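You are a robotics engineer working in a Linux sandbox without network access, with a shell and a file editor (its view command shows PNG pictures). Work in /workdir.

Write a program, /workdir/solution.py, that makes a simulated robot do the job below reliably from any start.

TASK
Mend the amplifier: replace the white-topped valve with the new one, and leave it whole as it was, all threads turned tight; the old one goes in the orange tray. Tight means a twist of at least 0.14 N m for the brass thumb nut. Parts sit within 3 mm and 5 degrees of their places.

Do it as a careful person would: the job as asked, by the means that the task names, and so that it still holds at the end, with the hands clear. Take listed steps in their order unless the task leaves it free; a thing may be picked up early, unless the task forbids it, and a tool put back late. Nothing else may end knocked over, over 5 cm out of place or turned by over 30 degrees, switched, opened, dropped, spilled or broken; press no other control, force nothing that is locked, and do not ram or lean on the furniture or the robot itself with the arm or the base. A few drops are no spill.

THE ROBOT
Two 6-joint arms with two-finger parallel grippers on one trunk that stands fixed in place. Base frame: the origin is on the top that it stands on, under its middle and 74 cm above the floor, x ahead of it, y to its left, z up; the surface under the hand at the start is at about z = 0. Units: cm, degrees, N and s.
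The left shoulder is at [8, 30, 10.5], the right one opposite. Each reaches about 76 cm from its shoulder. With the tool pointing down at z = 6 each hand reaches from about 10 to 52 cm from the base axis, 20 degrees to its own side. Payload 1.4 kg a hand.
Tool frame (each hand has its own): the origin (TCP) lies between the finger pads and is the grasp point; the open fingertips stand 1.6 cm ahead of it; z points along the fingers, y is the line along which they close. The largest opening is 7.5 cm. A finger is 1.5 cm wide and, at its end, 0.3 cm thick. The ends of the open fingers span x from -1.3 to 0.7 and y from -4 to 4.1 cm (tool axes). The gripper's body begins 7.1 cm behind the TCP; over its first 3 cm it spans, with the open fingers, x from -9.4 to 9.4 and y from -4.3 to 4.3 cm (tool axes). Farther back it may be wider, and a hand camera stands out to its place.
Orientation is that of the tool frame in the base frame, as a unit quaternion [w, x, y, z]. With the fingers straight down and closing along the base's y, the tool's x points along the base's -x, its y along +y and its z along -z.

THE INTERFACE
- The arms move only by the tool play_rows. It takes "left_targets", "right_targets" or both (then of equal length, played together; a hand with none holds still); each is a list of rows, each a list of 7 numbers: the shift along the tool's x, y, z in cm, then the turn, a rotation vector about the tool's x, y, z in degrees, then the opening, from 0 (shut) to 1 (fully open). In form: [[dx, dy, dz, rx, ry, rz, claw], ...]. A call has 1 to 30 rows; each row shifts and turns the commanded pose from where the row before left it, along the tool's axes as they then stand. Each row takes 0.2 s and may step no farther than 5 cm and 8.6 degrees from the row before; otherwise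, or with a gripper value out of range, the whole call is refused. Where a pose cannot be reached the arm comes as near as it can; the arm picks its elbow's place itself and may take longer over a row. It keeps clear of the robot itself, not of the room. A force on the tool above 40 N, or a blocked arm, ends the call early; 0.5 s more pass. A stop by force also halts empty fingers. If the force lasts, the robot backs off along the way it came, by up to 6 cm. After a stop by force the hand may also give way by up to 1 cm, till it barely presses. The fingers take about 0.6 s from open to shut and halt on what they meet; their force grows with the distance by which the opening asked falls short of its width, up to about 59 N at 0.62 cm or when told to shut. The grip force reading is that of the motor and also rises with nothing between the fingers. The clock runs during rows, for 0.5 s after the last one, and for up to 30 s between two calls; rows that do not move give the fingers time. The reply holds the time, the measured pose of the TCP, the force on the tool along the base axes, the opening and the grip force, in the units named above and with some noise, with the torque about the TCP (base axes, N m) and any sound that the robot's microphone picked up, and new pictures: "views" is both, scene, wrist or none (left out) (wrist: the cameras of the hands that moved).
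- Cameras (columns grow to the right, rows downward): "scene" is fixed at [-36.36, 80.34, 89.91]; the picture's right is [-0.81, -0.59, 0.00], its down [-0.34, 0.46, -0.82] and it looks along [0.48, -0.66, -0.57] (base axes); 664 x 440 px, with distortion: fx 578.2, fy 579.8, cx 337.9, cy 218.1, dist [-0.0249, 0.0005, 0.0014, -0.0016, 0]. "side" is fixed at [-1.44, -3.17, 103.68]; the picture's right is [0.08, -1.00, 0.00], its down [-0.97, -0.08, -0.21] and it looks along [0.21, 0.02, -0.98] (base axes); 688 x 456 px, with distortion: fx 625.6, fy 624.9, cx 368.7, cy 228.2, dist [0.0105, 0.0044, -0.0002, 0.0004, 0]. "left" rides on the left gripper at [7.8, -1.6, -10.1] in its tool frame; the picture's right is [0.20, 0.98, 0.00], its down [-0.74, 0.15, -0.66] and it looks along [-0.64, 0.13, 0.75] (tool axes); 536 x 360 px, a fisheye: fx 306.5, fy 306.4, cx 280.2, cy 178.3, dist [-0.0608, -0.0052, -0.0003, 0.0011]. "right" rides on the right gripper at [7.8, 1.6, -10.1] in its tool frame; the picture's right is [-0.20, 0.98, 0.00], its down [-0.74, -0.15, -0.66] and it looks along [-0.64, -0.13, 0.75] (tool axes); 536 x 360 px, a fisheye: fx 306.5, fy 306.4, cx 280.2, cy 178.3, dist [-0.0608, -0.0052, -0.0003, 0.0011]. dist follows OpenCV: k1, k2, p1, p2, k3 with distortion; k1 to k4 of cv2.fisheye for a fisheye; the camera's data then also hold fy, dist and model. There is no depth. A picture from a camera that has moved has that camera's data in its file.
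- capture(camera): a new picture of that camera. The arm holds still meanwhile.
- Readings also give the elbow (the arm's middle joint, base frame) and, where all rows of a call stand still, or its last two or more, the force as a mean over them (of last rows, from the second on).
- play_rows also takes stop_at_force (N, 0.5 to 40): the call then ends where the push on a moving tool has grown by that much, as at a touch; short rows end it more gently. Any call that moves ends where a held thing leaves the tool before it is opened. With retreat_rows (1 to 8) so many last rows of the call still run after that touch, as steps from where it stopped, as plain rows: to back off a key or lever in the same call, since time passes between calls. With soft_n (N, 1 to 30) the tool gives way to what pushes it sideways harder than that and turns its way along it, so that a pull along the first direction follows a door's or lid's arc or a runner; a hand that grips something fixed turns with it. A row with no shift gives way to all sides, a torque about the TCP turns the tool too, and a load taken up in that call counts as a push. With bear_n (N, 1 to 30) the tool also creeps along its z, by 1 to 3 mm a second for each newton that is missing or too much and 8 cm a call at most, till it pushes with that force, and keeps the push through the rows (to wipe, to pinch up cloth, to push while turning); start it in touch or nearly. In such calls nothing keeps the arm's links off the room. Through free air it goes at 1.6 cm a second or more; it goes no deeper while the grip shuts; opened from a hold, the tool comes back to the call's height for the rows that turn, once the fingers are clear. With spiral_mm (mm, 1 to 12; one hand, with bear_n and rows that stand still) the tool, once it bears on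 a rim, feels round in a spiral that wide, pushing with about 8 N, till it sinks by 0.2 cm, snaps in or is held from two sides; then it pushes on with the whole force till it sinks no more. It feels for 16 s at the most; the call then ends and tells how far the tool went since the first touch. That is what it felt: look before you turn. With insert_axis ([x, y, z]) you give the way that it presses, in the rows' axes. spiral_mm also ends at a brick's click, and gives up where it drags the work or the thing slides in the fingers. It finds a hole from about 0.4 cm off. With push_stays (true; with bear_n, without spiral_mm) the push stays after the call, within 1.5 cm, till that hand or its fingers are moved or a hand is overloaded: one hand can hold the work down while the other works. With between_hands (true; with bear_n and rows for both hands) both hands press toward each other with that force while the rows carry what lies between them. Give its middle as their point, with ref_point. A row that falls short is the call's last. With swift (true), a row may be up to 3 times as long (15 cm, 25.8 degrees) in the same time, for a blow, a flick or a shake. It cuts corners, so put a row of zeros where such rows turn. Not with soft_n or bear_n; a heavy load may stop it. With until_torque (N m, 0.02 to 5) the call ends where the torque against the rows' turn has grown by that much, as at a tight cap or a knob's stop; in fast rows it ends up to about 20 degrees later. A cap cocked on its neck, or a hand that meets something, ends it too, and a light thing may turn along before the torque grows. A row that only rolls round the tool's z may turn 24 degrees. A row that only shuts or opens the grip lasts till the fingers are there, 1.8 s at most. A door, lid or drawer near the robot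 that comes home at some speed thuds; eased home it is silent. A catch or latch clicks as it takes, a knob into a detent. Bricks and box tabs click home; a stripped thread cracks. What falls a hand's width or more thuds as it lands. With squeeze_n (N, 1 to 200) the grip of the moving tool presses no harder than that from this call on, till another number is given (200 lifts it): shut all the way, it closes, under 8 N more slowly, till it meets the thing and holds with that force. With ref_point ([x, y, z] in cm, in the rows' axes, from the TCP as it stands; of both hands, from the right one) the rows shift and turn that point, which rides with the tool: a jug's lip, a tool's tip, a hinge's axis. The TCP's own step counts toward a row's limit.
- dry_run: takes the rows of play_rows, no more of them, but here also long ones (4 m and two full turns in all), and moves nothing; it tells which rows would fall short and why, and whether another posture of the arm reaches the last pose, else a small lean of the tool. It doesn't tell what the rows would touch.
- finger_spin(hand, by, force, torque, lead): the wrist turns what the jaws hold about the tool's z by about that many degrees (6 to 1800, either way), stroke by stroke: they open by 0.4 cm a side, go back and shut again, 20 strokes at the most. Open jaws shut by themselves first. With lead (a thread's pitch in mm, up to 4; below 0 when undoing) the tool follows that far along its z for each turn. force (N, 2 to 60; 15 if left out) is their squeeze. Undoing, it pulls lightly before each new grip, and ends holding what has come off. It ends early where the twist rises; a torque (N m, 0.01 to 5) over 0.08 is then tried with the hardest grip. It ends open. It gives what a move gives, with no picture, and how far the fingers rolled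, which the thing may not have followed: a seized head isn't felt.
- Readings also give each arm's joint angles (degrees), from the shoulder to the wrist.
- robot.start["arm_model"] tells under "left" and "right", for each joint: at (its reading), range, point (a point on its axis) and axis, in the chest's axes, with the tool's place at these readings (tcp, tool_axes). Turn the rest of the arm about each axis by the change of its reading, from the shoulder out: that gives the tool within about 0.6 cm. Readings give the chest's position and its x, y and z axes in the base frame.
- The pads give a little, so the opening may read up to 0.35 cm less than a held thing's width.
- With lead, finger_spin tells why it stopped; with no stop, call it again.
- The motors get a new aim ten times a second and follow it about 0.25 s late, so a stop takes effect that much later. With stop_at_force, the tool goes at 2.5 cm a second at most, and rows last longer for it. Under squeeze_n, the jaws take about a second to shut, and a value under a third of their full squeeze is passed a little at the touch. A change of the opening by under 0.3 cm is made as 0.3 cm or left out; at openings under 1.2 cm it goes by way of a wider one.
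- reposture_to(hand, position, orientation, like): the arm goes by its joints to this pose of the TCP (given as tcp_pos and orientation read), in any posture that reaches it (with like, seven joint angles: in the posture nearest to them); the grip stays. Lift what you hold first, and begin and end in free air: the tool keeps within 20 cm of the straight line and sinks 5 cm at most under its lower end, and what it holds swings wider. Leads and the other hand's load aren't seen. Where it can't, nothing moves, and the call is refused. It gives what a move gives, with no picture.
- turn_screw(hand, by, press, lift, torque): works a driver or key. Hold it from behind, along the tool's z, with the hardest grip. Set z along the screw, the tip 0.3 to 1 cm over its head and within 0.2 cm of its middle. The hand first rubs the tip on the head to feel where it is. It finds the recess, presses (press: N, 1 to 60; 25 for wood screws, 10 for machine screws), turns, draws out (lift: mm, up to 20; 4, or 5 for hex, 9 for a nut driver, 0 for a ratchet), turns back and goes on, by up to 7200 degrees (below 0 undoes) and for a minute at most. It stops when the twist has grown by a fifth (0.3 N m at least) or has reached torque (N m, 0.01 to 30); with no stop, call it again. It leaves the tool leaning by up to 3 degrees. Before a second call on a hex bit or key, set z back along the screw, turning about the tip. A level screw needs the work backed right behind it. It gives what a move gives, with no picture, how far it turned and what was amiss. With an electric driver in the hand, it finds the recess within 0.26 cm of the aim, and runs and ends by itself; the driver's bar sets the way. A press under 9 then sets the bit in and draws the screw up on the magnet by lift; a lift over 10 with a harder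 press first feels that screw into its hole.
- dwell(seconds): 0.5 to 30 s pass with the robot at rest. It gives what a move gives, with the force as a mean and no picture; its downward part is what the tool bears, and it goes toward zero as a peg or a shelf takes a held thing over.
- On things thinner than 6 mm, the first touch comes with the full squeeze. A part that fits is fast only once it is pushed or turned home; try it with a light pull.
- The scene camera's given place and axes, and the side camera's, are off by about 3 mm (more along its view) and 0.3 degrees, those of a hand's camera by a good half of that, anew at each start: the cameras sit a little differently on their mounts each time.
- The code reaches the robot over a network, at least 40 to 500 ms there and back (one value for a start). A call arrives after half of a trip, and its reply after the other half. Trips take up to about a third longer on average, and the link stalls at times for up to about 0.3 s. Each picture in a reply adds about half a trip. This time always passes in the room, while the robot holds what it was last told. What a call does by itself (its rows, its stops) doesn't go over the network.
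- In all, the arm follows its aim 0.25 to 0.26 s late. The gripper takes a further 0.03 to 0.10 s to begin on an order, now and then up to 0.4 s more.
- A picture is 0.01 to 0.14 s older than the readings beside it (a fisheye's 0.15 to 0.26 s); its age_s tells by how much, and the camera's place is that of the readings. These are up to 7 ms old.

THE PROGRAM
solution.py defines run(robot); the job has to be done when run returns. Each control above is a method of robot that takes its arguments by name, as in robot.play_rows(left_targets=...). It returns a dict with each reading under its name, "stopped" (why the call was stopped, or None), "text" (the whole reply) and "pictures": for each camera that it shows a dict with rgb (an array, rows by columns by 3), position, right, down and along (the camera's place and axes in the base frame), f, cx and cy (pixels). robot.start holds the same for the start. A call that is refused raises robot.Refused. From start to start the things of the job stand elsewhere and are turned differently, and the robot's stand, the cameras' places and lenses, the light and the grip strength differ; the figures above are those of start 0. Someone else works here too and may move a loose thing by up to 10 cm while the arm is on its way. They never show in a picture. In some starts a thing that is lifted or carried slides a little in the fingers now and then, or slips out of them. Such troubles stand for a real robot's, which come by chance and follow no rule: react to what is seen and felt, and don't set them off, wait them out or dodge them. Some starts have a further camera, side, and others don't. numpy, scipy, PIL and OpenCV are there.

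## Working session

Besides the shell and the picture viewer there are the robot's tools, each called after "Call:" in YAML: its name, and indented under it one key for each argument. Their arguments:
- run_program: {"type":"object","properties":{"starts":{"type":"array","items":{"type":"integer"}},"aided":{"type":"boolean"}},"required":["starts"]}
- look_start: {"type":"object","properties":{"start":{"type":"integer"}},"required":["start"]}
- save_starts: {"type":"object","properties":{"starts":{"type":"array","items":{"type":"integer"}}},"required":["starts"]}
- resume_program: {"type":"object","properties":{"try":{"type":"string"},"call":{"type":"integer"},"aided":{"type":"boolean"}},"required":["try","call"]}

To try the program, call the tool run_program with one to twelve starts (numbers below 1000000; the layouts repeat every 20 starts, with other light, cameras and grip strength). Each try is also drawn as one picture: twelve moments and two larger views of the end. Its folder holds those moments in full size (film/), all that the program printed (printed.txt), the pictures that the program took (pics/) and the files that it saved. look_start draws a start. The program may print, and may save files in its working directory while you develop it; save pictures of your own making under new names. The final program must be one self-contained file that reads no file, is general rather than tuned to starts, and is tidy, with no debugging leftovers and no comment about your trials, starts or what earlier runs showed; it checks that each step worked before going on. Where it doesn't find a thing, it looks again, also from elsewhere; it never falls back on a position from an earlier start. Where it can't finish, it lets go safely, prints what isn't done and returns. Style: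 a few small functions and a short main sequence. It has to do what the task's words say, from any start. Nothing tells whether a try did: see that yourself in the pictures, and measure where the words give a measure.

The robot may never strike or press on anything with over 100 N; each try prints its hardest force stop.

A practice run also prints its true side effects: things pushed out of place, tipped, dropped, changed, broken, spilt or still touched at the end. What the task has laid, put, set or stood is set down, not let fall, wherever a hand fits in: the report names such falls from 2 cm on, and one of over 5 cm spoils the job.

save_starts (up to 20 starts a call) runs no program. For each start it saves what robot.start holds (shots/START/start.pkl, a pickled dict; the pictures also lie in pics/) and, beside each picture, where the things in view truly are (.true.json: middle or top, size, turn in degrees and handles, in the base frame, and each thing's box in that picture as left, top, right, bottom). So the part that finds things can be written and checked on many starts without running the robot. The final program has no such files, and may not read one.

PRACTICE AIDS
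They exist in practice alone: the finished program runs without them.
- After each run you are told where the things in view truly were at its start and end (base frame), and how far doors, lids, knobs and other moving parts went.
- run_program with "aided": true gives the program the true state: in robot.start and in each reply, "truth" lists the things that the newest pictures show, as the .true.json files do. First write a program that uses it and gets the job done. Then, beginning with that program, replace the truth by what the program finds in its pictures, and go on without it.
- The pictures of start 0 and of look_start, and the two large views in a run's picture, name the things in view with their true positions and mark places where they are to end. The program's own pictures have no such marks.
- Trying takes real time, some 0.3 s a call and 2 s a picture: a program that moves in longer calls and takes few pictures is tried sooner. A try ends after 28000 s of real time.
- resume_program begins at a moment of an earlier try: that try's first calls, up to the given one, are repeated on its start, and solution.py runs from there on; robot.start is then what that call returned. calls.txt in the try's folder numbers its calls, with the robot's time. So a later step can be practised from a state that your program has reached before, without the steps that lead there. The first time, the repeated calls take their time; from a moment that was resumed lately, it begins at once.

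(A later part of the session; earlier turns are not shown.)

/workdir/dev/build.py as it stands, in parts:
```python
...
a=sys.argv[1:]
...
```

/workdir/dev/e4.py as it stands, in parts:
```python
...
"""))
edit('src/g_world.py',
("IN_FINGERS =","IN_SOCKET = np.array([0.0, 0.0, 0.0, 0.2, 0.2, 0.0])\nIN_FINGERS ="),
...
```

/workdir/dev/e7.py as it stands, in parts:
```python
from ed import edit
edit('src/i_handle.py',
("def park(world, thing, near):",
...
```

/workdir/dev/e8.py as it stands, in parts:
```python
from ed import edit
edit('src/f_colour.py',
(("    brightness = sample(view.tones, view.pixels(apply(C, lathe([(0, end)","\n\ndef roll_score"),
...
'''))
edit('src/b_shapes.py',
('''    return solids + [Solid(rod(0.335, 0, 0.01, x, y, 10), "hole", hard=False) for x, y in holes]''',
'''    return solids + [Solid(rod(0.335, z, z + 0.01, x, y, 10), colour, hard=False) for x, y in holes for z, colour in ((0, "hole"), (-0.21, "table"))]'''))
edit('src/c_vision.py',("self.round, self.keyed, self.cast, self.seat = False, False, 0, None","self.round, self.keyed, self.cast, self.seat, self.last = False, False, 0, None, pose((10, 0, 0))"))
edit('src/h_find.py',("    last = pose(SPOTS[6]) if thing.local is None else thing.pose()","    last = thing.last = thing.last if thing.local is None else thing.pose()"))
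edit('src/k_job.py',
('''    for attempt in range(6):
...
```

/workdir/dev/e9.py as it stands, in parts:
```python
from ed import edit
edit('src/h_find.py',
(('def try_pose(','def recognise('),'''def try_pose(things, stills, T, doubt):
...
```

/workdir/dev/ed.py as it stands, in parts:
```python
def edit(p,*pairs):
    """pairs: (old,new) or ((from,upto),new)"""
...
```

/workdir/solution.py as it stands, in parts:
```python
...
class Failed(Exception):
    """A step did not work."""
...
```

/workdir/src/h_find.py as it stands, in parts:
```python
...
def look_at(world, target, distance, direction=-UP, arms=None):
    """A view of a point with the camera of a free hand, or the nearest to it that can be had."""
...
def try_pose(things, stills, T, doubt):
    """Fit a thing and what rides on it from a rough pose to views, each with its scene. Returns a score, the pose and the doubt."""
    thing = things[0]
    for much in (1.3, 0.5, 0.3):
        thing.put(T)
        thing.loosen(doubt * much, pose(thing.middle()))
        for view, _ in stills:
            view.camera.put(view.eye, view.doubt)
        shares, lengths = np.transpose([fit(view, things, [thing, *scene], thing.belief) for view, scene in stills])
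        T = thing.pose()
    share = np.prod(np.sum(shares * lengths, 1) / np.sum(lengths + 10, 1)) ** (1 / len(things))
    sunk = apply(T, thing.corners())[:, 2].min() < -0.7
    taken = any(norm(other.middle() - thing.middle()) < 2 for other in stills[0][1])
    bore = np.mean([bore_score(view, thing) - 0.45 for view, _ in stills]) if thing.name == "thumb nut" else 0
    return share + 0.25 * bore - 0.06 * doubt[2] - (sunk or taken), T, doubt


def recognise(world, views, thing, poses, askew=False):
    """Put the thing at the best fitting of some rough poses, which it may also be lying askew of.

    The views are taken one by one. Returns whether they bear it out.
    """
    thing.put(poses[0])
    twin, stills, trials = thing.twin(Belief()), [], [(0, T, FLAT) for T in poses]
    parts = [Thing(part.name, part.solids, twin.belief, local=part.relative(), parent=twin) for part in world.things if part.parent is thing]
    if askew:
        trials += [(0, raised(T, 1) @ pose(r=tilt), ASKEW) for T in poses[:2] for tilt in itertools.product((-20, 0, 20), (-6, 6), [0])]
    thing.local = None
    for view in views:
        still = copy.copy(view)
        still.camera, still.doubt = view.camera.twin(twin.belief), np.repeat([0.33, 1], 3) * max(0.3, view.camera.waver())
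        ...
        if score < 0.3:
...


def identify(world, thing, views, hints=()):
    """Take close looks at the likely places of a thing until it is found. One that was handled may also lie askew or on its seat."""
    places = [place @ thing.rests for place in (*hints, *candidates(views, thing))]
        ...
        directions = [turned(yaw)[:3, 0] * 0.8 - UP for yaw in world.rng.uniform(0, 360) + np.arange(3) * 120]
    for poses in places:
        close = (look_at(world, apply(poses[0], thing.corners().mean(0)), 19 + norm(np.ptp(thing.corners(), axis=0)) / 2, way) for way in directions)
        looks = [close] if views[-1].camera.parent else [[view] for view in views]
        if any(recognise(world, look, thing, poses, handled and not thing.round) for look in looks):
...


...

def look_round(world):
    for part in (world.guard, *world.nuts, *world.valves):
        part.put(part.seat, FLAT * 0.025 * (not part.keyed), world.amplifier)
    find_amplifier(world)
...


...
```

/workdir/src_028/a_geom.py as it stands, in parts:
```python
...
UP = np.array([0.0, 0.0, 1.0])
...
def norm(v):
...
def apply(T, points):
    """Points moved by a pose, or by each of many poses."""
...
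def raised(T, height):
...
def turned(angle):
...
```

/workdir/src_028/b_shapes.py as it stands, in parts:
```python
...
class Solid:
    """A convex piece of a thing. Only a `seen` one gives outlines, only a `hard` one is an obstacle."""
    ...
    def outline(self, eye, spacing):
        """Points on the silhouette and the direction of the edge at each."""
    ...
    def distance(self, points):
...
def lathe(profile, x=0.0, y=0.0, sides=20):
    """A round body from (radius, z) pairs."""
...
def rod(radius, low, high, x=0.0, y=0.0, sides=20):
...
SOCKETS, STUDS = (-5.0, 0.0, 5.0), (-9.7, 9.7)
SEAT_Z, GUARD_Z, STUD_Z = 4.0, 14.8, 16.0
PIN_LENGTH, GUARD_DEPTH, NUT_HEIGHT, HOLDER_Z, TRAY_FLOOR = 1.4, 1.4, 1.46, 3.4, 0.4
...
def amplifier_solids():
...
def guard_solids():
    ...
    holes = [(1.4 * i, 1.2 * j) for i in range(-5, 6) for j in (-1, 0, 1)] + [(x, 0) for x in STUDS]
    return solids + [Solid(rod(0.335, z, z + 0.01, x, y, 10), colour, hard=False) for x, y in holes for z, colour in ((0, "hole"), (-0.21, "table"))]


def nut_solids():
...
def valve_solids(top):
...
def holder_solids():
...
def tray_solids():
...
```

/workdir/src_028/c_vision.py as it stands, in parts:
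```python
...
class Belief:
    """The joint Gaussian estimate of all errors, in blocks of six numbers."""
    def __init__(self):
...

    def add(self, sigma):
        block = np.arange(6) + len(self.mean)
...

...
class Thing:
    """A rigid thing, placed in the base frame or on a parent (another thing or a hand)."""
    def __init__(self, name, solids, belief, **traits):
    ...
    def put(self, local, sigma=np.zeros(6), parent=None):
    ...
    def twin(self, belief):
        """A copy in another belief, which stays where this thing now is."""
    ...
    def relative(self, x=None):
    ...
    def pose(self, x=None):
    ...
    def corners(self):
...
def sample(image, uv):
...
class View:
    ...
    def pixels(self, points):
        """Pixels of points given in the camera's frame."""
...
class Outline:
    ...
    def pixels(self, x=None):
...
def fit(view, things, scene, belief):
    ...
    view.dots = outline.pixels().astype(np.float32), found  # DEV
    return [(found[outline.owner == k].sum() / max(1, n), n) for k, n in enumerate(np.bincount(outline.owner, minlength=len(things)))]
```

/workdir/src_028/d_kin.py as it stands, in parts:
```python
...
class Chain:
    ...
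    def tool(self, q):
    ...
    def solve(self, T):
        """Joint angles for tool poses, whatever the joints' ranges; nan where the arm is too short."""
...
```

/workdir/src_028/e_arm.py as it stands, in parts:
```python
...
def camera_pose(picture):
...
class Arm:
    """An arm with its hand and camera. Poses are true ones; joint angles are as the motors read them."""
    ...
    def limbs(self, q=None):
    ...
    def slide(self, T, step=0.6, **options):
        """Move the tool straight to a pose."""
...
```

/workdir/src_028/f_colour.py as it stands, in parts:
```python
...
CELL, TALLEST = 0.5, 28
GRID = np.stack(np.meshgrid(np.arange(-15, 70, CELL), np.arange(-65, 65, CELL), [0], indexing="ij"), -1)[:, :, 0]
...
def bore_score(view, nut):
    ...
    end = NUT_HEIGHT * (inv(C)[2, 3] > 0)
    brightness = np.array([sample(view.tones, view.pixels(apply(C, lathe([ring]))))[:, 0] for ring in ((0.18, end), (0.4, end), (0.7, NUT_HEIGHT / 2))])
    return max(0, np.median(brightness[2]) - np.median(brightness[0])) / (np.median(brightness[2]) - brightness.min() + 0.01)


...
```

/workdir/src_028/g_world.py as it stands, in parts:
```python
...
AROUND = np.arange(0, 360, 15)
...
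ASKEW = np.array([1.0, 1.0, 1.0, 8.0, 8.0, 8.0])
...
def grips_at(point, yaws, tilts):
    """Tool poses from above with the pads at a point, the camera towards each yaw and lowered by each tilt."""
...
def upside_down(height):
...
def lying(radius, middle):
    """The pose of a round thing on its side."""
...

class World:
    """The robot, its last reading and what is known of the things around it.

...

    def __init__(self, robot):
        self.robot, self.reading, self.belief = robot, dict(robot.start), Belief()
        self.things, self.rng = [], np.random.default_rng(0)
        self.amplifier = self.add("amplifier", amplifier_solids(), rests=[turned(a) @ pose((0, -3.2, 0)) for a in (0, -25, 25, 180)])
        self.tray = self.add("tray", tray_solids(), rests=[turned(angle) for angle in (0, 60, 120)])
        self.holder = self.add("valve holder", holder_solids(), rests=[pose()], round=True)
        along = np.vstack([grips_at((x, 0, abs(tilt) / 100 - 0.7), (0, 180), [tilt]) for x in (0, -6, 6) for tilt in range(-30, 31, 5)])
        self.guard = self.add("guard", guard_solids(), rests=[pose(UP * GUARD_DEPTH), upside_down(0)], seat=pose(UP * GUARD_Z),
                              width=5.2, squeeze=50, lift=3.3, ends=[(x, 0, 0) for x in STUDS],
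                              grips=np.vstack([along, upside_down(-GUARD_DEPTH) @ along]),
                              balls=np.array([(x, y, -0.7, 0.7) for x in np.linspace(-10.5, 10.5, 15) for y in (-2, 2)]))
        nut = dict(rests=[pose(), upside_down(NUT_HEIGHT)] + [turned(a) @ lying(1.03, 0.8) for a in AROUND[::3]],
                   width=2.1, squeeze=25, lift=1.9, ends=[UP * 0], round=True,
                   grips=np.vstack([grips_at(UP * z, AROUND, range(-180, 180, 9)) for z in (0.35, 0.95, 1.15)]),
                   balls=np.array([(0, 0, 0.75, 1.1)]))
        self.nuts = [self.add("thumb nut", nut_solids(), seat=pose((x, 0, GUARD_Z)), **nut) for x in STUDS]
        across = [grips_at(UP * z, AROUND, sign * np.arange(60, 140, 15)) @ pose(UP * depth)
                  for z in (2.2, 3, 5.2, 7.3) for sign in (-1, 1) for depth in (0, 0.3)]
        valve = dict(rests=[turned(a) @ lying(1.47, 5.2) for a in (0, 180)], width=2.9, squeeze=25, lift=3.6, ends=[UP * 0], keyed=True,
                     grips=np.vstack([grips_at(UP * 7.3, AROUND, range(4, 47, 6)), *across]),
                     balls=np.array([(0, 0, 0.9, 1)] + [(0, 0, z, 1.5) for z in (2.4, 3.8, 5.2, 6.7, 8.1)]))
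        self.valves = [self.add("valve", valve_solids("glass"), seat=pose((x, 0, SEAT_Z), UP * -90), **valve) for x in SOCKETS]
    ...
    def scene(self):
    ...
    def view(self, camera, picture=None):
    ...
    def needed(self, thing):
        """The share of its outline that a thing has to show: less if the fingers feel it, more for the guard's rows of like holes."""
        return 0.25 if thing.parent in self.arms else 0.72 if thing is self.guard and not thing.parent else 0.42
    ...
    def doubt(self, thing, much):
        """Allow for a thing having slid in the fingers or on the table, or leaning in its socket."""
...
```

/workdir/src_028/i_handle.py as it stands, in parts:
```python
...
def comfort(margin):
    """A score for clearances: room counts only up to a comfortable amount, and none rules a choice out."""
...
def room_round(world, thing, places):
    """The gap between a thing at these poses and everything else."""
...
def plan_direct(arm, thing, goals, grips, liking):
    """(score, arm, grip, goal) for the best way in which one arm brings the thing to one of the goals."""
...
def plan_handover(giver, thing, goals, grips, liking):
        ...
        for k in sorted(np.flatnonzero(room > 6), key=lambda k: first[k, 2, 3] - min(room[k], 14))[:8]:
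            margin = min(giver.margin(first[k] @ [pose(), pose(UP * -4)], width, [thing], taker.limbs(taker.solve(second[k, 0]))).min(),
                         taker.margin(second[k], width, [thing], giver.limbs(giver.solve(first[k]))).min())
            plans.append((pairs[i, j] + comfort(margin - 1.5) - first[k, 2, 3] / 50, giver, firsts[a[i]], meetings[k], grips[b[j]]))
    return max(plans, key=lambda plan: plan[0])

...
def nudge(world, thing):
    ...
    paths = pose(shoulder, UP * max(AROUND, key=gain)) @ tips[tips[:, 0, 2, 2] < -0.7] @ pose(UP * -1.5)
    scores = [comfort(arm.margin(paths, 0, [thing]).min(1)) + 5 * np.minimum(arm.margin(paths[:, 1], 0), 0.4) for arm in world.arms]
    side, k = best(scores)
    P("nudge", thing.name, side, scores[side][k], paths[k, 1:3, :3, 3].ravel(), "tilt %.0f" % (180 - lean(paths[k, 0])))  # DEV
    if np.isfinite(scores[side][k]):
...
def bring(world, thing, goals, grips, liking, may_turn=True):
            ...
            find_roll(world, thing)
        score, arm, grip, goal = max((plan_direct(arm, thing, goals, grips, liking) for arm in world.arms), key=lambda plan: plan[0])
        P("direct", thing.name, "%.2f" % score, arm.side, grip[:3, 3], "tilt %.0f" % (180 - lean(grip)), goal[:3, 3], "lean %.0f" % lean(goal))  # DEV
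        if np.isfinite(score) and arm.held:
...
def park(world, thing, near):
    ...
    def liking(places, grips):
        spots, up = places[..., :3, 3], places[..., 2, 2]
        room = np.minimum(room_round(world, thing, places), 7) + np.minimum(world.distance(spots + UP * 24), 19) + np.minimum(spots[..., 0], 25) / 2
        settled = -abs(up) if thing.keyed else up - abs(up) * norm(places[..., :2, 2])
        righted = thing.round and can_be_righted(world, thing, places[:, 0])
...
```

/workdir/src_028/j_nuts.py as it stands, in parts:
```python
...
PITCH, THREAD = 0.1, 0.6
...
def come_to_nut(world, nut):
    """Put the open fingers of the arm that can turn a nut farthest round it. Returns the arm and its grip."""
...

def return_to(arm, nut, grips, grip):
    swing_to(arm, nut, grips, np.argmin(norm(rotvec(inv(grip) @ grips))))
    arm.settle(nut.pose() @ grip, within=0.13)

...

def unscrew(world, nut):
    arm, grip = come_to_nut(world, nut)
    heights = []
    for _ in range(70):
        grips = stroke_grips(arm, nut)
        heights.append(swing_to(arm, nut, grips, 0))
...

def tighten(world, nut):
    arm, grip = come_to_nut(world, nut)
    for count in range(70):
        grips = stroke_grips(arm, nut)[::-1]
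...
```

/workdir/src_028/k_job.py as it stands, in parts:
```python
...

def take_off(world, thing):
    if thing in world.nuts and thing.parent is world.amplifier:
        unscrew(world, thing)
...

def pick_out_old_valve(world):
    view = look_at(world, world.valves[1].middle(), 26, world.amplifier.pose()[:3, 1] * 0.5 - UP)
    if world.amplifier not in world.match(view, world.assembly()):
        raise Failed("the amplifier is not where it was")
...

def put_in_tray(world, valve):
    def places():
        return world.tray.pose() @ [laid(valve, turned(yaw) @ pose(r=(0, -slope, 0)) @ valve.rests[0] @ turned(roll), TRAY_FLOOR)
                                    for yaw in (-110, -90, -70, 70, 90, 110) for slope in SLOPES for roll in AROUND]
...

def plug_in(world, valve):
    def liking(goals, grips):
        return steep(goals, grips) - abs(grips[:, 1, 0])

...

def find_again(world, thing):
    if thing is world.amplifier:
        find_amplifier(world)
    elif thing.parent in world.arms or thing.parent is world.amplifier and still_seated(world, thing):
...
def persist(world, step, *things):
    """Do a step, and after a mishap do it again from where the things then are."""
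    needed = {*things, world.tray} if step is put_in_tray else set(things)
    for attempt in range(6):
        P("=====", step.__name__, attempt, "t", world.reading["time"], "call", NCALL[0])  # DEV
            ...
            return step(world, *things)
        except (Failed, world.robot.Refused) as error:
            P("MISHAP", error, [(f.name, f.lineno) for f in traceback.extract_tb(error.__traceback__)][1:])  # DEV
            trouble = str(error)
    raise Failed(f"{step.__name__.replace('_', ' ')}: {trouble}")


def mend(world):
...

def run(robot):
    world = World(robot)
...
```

```bash
cd /workdir; cp -r src src_029; cat > dev/e10.py <<'E'
from ed import edit
edit('src/b_shapes.py',
('''    return solids + [Solid(rod(0.335, z, z + 0.01, x, y, 10), colour, hard=False) for x, y in holes for z, colour in ((0, "hole"), (-0.21, "table"))]
''','''    faces = (0, "hole"), (-0.21, "table")
    return solids + [Solid(rod(0.335, z, z + 0.01, x, y, 10), colour, hard=False) for x, y in holes for z, colour in faces]
'''))
edit('src/c_vision.py',
('''    return [(found[outline.owner == k].sum() / max(1, n), n) for k, n in enumerate(np.bincount(outline.owner, minlength=len(things)))]
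''','''    lengths = np.bincount(outline.owner, minlength=len(things))
    return [(found[outline.owner == k].sum() / max(1, n), n) for k, n in enumerate(lengths)]
'''))
edit('src/f_colour.py',
('''    brightness = np.array([sample(view.tones, view.pixels(apply(C, lathe([ring]))))[:, 0] for ring in ((0.18, end), (0.4, end), (0.7, NUT_HEIGHT / 2))])
''','''    rings = (0.18, end), (0.4, end), (0.7, NUT_HEIGHT / 2)
    brightness = np.array([sample(view.tones, view.pixels(apply(C, lathe([ring]))))[:, 0] for ring in rings])
'''))
edit('src/g_world.py',
(('    def __init__(self, robot):','    def add(self'),'''    def __init__(self, robot):
        self.robot, self.reading, self.belief = robot, dict(robot.start), Belief()
        self.things, self.rng = [], np.random.default_rng(0)
        self.amplifier = self.add("amplifier", amplifier_solids(),
                                  rests=[turned(angle) @ pose((0, -3.2, 0)) for angle in (0, -25, 25, 180)])
        self.tray = self.add("tray", tray_solids(), rests=[turned(angle) for angle in (0, 60, 120)])
        self.holder = self.add("valve holder", holder_solids(), rests=[pose()], round=True)
        self.guard = self.add("guard", guard_solids(), seat=pose(UP * GUARD_Z), **guard_traits())
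        nut, valve = nut_traits(), valve_traits()
        self.nuts = [self.add("thumb nut", nut_solids(), seat=pose((x, 0, GUARD_Z)), **nut) for x in STUDS]
        self.valves = [self.add("valve", valve_solids("glass"), seat=pose((x, 0, SEAT_Z), UP * -90), **valve) for x in SOCKETS]
        self.new, self.old = self.add("new valve", valve_solids("getter"), **valve), None
        self.arms = [Arm(self, "left"), Arm(self, "right")]
        self.hands = [arm.hand for arm in self.arms]
        self.cameras = [Thing(name, [], self.belief) for name in ("scene", "side") if name in robot.start["pictures"]]
        for camera in self.cameras:
            camera.put(camera_pose(robot.start["pictures"][camera.name]), [0.3, 0.3, 0.6, 0.33, 0.33, 0.33])
        self.heights = np.full(GRID[::2, ::2, 0].shape, TALLEST)
        self.clutter = np.full((1, 1, 1), 50.0)

'''),
('class World:','''def guard_traits():
    grips = np.vstack([grips_at((x, 0, abs(tilt) / 100 - 0.7), (0, 180), [tilt])
                       for x in (0, -6, 6) for tilt in range(-30, 31, 5)])
    return dict(rests=[pose(UP * GUARD_DEPTH), upside_down(0)],
                width=5.2, squeeze=50, lift=3.3, ends=[(x, 0, 0) for x in STUDS],
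                grips=np.vstack([grips, upside_down(-GUARD_DEPTH) @ grips]),
                balls=np.array([(x, y, -0.7, 0.7) for x in np.linspace(-10.5, 10.5, 15) for y in (-2, 2)]))


def nut_traits():
    return dict(rests=[pose(), upside_down(NUT_HEIGHT)] + [turned(angle) @ lying(1.03, 0.8) for angle in AROUND[::3]],
                width=2.1, squeeze=25, lift=1.9, ends=[UP * 0], round=True, tight=True,
                grips=np.vstack([grips_at(UP * z, AROUND, range(-180, 180, 9)) for z in (0.35, 0.95, 1.15)]),
                balls=np.array([(0, 0, 0.75, 1.1)]))


def valve_traits():
    across = [grips_at(UP * z, AROUND, sign * np.arange(60, 140, 15)) @ pose(UP * depth)
              for z in (2.2, 3, 5.2, 7.3) for sign in (-1, 1) for depth in (0, 0.3)]
    return dict(rests=[turned(angle) @ lying(1.47, 5.2) for angle in (0, 180)],
                width=2.9, squeeze=25, lift=3.6, ends=[UP * 0], keyed=True,
                grips=np.vstack([grips_at(UP * 7.3, AROUND, range(4, 47, 6)), *across]),
                balls=np.array([(0, 0, 0.9, 1)] + [(0, 0, z, 1.5) for z in (2.4, 3.8, 5.2, 6.7, 8.1)]))


class World:'''),
('''"""The share of its outline that a thing has to show: less if the fingers feel it, more for the guard's rows of like holes."""''',
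 '''"""The share of its outline that a thing has to show: less if it is held, more for the guard's like holes."""'''))
edit('src/h_find.py',
('''"""Fit a thing and what rides on it from a rough pose to views, each with its scene. Returns a score, the pose and the doubt."""''',
 '''"""Fit a thing and its riders from a rough pose to views, each with its scene. Returns score, pose and doubt."""'''),
('''    parts = [Thing(part.name, part.solids, twin.belief, local=part.relative(), parent=twin) for part in world.things if part.parent is thing]
''','''    parts = [Thing(part.name, part.solids, twin.belief, local=part.relative(), parent=twin)
             for part in world.things if part.parent is thing]
'''),
('''        trials += [(0, raised(T, 1) @ pose(r=tilt), ASKEW) for T in poses[:2] for tilt in itertools.product((-20, 0, 20), (-6, 6), [0])]
''','''        trials += [(0, raised(T, 1) @ pose(r=(x, y, 0)), ASKEW) for T in poses[:2] for x in (-20, 0, 20) for y in (-6, 6)]
'''),
('''"""Take close looks at the likely places of a thing until it is found. One that was handled may also lie askew or on its seat."""''',
 '''"""Look closely at the likely places of a thing. One that was handled may also lie askew or on its seat."""'''),
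('''    for poses in places:
        close = (look_at(world, apply(poses[0], thing.corners().mean(0)), 19 + norm(np.ptp(thing.corners(), axis=0)) / 2, way) for way in directions)
''','''    centre, distance = thing.corners().mean(0), 19 + norm(np.ptp(thing.corners(), axis=0)) / 2
    for poses in places:
        close = (look_at(world, apply(poses[0], centre), distance, way) for way in directions)
'''),
('''def look_round(world):
''','''def look_round(world):
    """Find the things of the job and learn the errors of both arms."""
'''))
edit('src/i_handle.py',
('''            margin = min(giver.margin(first[k] @ [pose(), pose(UP * -4)], width, [thing], taker.limbs(taker.solve(second[k, 0]))).min(),
                         taker.margin(second[k], width, [thing], giver.limbs(giver.solve(first[k]))).min())
            plans.append((pairs[i, j] + comfort(margin - 1.5) - first[k, 2, 3] / 50, giver, firsts[a[i]], meetings[k], grips[b[j]]))
''','''            giving, taking = giver.limbs(giver.solve(first[k])), taker.limbs(taker.solve(second[k, 0]))
            margin = min(giver.margin(first[k] @ [pose(), pose(UP * -4)], width, [thing], taking).min(),
                         taker.margin(second[k], width, [thing], giving).min())
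            score = pairs[i, j] + comfort(margin - 1.5) - first[k, 2, 3] / 50
            plans.append((score, giver, firsts[a[i]], meetings[k], grips[b[j]]))
'''),
('''    scores = [comfort(arm.margin(paths, 0, [thing]).min(1)) + 5 * np.minimum(arm.margin(paths[:, 1], 0), 0.4) for arm in world.arms]
''','''    scores = [comfort(arm.margin(paths, 0, [thing]).min(1)) + 5 * np.minimum(arm.margin(paths[:, 1], 0), 0.4)
              for arm in world.arms]
'''),
('''        score, arm, grip, goal = max((plan_direct(arm, thing, goals, grips, liking) for arm in world.arms), key=lambda plan: plan[0])
''','''        plans = [plan_direct(arm, thing, goals, grips, liking) for arm in world.arms]
        score, arm, grip, goal = max(plans, key=lambda plan: plan[0])
'''),
('''        room = np.minimum(room_round(world, thing, places), 7) + np.minimum(world.distance(spots + UP * 24), 19) + np.minimum(spots[..., 0], 25) / 2
''','''        beside, above = room_round(world, thing, places), world.distance(spots + UP * 24)
        room = np.minimum(beside, 7) + np.minimum(above, 19) + np.minimum(spots[..., 0], 25) / 2
'''))
edit('src/j_nuts.py',
('''def unscrew(world, nut):
    arm, grip = come_to_nut(world, nut)
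    heights = []
''','''def unscrew(world, nut):
    """Undo a nut stroke by stroke and lift it off its stud."""
    arm, grip = come_to_nut(world, nut)
    nut.tight, heights = False, []
'''),
('''def tighten(world, nut):
''','''def tighten(world, nut):
    """Run a nut down with a light grip, then turn it tight."""
'''),
('''            return_to(arm, nut, grips, grip)
            arm.slide(raised(arm.tool(), nut.lift + THREAD))
''','''            nut.tight = True
            return_to(arm, nut, grips, grip)
            arm.slide(raised(arm.tool(), nut.lift + THREAD))
'''))
edit('src/k_job.py',
('''def take_off(world, thing):
''','''MISHAPS = Failed, ValueError, IndexError  # a search among no choices at all raises one of the last two


def take_off(world, thing):
    """Take a nut or the guard off the amplifier and lay it on the table."""
'''),
('''def pick_out_old_valve(world):
''','''def pick_out_old_valve(world):
    """See which of the valves has the white top."""
'''),
('''def put_in_tray(world, valve):
''','''def put_in_tray(world, valve):
    """Pull the old valve and lay it in the tray."""
'''),
('''def plug_in(world, valve):
''','''def plug_in(world, valve):
    """Set the new valve's pins in the free socket and push until it is home."""
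'''),
('''def find_again(world, thing):
''','''def find_again(world, thing):
    """Make sure of where a thing is: in a hand, on the amplifier, in the tray or on the table."""
'''),
('except (Failed, world.robot.Refused) as error:','except (*MISHAPS, world.robot.Refused) as error:'),
(('def run(robot):',None),'''def left_to_do(world):
    done = {"put the old valve in the tray": world.old and world.old.parent is world.tray,
            "plug in the new valve": world.new.parent is world.amplifier,
            "put the guard on": world.guard.parent is world.amplifier,
            "screw the thumb nuts tight": all(nut.tight for nut in world.nuts)}
    return [job for job in done if not done[job]]


def run(robot):
    world = World(robot)
    try:
        mend(world)
        print("The new valve is in, the guard is on, both nuts are tight and the old valve lies in the tray.")
    except (*MISHAPS, robot.Refused) as error:
        print(f"Stopped at {error}. Not done: {', '.join(left_to_do(world))}.")
    with contextlib.suppress(Failed):
        persist(world, stand_back)
'''))
E
PYTHONPATH=dev python3 dev/e10.py; cd dev; python3 build.py; bash fakeall.sh
```

```text
0: OK cpu 20 s, memory 297 MB  sim 566 cpu 20 calls 362 
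1: OK cpu 21 s, memory 269 MB  sim 541 cpu 21 calls 362 
3: OK cpu 22 s, memory 291 MB  sim 547 cpu 22 calls 362 
2: OK cpu 35 s, memory 279 MB  sim 549 cpu 35 calls 362 
4: OK cpu 21 s, memory 280 MB  sim 561 cpu 21 calls 366 
5: OK cpu 22 s, memory 284 MB  sim 555 cpu 21 calls 364 
6: OK cpu 22 s, memory 261 MB  sim 564 cpu 22 calls 363 
7: OK cpu 26 s, memory 268 MB  sim 545 cpu 27 calls 361 
8: OK cpu 51 s, memory 272 MB  sim 547 cpu 52 calls 363 
9: OK cpu 36 s, memory 276 MB  sim 558 cpu 36 calls 362 
11: OK cpu 26 s, memory 269 MB  sim 562 cpu 26 calls 362 
10: OK cpu 29 s, memory 274 MB  sim 569 cpu 29 calls 366 
13: OK cpu 26 s, memory 271 MB  sim 530 cpu 26 calls 360 
12: OK cpu 30 s, memory 259 MB  sim 594 cpu 30 calls 384 
14: OK cpu 28 s, memory 263 MB  sim 545 cpu 28 calls 361 
15: OK cpu 30 s, memory 269 MB  sim 556 cpu 30 calls 361 
16: OK cpu 28 s, memory 295 MB  sim 548 cpu 28 calls 362 
17: OK cpu 31 s, memory 268 MB  sim 568 cpu 32 calls 365 
19: OK cpu 26 s, memory 272 MB  sim 517 cpu 26 calls 360 
18: #190 no free way for the left arm OK cpu 63 s, memory 286 MB  sim 572 cpu 64 calls 387 
```

```bash
cd /workdir; cat > dev/e11.py <<'E'
from ed import edit
edit('src/k_job.py',
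('''    needed = {*things, world.tray} if step is put_in_tray else set(things)
''','''    name = step.__name__.replace("_", " ")
    needed = {*things, world.tray} if step is put_in_tray else set(things)
'''),
('''            trouble = str(error)
    raise Failed(f"{step.__name__.replace('_', ' ')}: {trouble}")
''','''            print(f"Mishap at '{name}': {error}.")
    raise Failed(f"'{name}' does not succeed")
'''),
(('def run(robot):',None),'''def run(robot):
    world = World(robot)
    try:
        mend(world)
        print("The new valve is in, the guard is on, both nuts are tight and the old valve lies in the tray.")
    except (*MISHAPS, robot.Refused) as error:
        print(f"Stopped: {error}. Not done: {', '.join(left_to_do(world))}.")
    try:
        persist(world, stand_back)
    except Failed:
        print("Not done: draw the hands back.")
'''))
E
PYTHONPATH=dev python3 dev/e11.py; cd dev
cat > x_fail.py <<'E'
def lower_onto(arm, seat, rim, enough):
    raise Failed('test')
E
python3 build.py x_fail.py; cat fakeall.sh; python3 fake.py 3 3 2>&1 | tail -14 | cut -c1-200; python3 build.py final; sed -n '/^MISHAPS/,$p' ../solution.py | tail -75
```

```text
cd /workdir/dev; export OMP_NUM_THREADS=1 OPENBLAS_NUM_THREADS=1
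echo ${@:-$(seq 0 19)} | tr ' ' '\n' | xargs -P2 -I{} sh -c 'echo "{}: $(timeout 280 python3 fake.py {} 1 2>&1 | grep -v withdraw | cut -c1-90 | tail -5 | sed "s/The new valve is in.*/OK/" | tr "\n" " ")"'
Mishap at 'plug in': test.
#219 test
Mishap at 'plug in': test.
#219 test
Mishap at 'plug in': test.
#219 test
Mishap at 'plug in': test.
#219 test
Mishap at 'plug in': test.
Stopped: 'plug in' does not succeed. Not done: plug in the new valve, put the guard on, screw the thumb nuts tight.
===== stand_back 0 t 371.3 call 219
direct new valve 1.25 left [ 0.37 -0.    8.25] tilt 10 [ 30.72 -13.96   0.79] lean 56
cpu 33 s, memory 295 MB
 sim 388 cpu 27 calls 228
    elif thing.parent in world.arms or thing.parent is world.amplifier and still_seated(world, thing):
        return
    elif thing is world.old and white_in_tray(world):
        thing.put(raised(turned(90), TRAY_FLOOR) @ thing.rests[0], parent=world.tray)
    else:
        locate(world, thing)


def check_places(world, suspects):
    """Look again for the suspects and for each thing through which the fixed cameras now see the table."""
    views = [world.view(camera) for camera in world.cameras]
    for thing in (thing for thing in world.placed() if not thing.parent):
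        inner = apply(thing.pose(), [solid.centre for solid in thing.solids if solid.hard and solid.seen])
        if any(np.mean(np.prod(view.probe(bare_table(view), inner), 0)) > 0.3 for view in views):
            suspects = [thing, *suspects]
    for thing in world.things:
        if thing in suspects:
            find_again(world, thing)


def persist(world, step, *things):
    """Do a step, and after a mishap do it again from where the things then are."""
    name = step.__name__.replace("_", " ")
    needed = {*things, world.tray} if step is put_in_tray else set(things)
    for attempt in range(6):
        try:
            if attempt:
                withdraw(world)
            check_places(world, needed | {world.amplifier} if attempt else needed - set(world.placed()))
            return step(world, *things)
        except (*MISHAPS, world.robot.Refused) as error:
            print(f"Mishap at '{name}': {error}.")
    raise Failed(f"'{name}' does not succeed")


def mend(world):
    wake(world)
    persist(world, look_round)
    for thing in (*world.nuts, world.guard):
        persist(world, take_off, thing)
    persist(world, pick_out_old_valve)
    persist(world, put_in_tray, world.old)
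    persist(world, plug_in, world.new)
    persist(world, put_guard_on, world.guard)
    for nut in world.nuts:
        persist(world, put_nut_on, nut)


def stand_back(world):
    """Lay down whatever is still in a hand and draw both hands back."""
    for arm in world.arms:
        if arm.held:
            park(world, arm.held, arm.held.middle())
    withdraw(world)


def left_to_do(world):
    done = {"put the old valve in the tray": world.old and world.old.parent is world.tray,
            "plug in the new valve": world.new.parent is world.amplifier,
            "put the guard on": world.guard.parent is world.amplifier,
            "screw the thumb nuts tight": all(nut.tight for nut in world.nuts)}
    return [job for job in done if not done[job]]


def run(robot):
    world = World(robot)
    try:
        mend(world)
        print("The new valve is in, the guard is on, both nuts are tight and the old valve lies in the tray.")
    except (*MISHAPS, robot.Refused) as error:
        print(f"Stopped: {error}. Not done: {', '.join(left_to_do(world))}.")
    try:
        persist(world, stand_back)
    except Failed:
        print("Not done: draw the hands back.")
```

```bash
cd /workdir; (cd dev; python3 build.py final); cp solution.py final_030.py; rm -rf src_030; cp -r src src_030; grep -c "DEV\|pickle" solution.py; md5sum solution.py
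```

```text
0
93f508c075303ca6c3e216481530d875  solution.py
```

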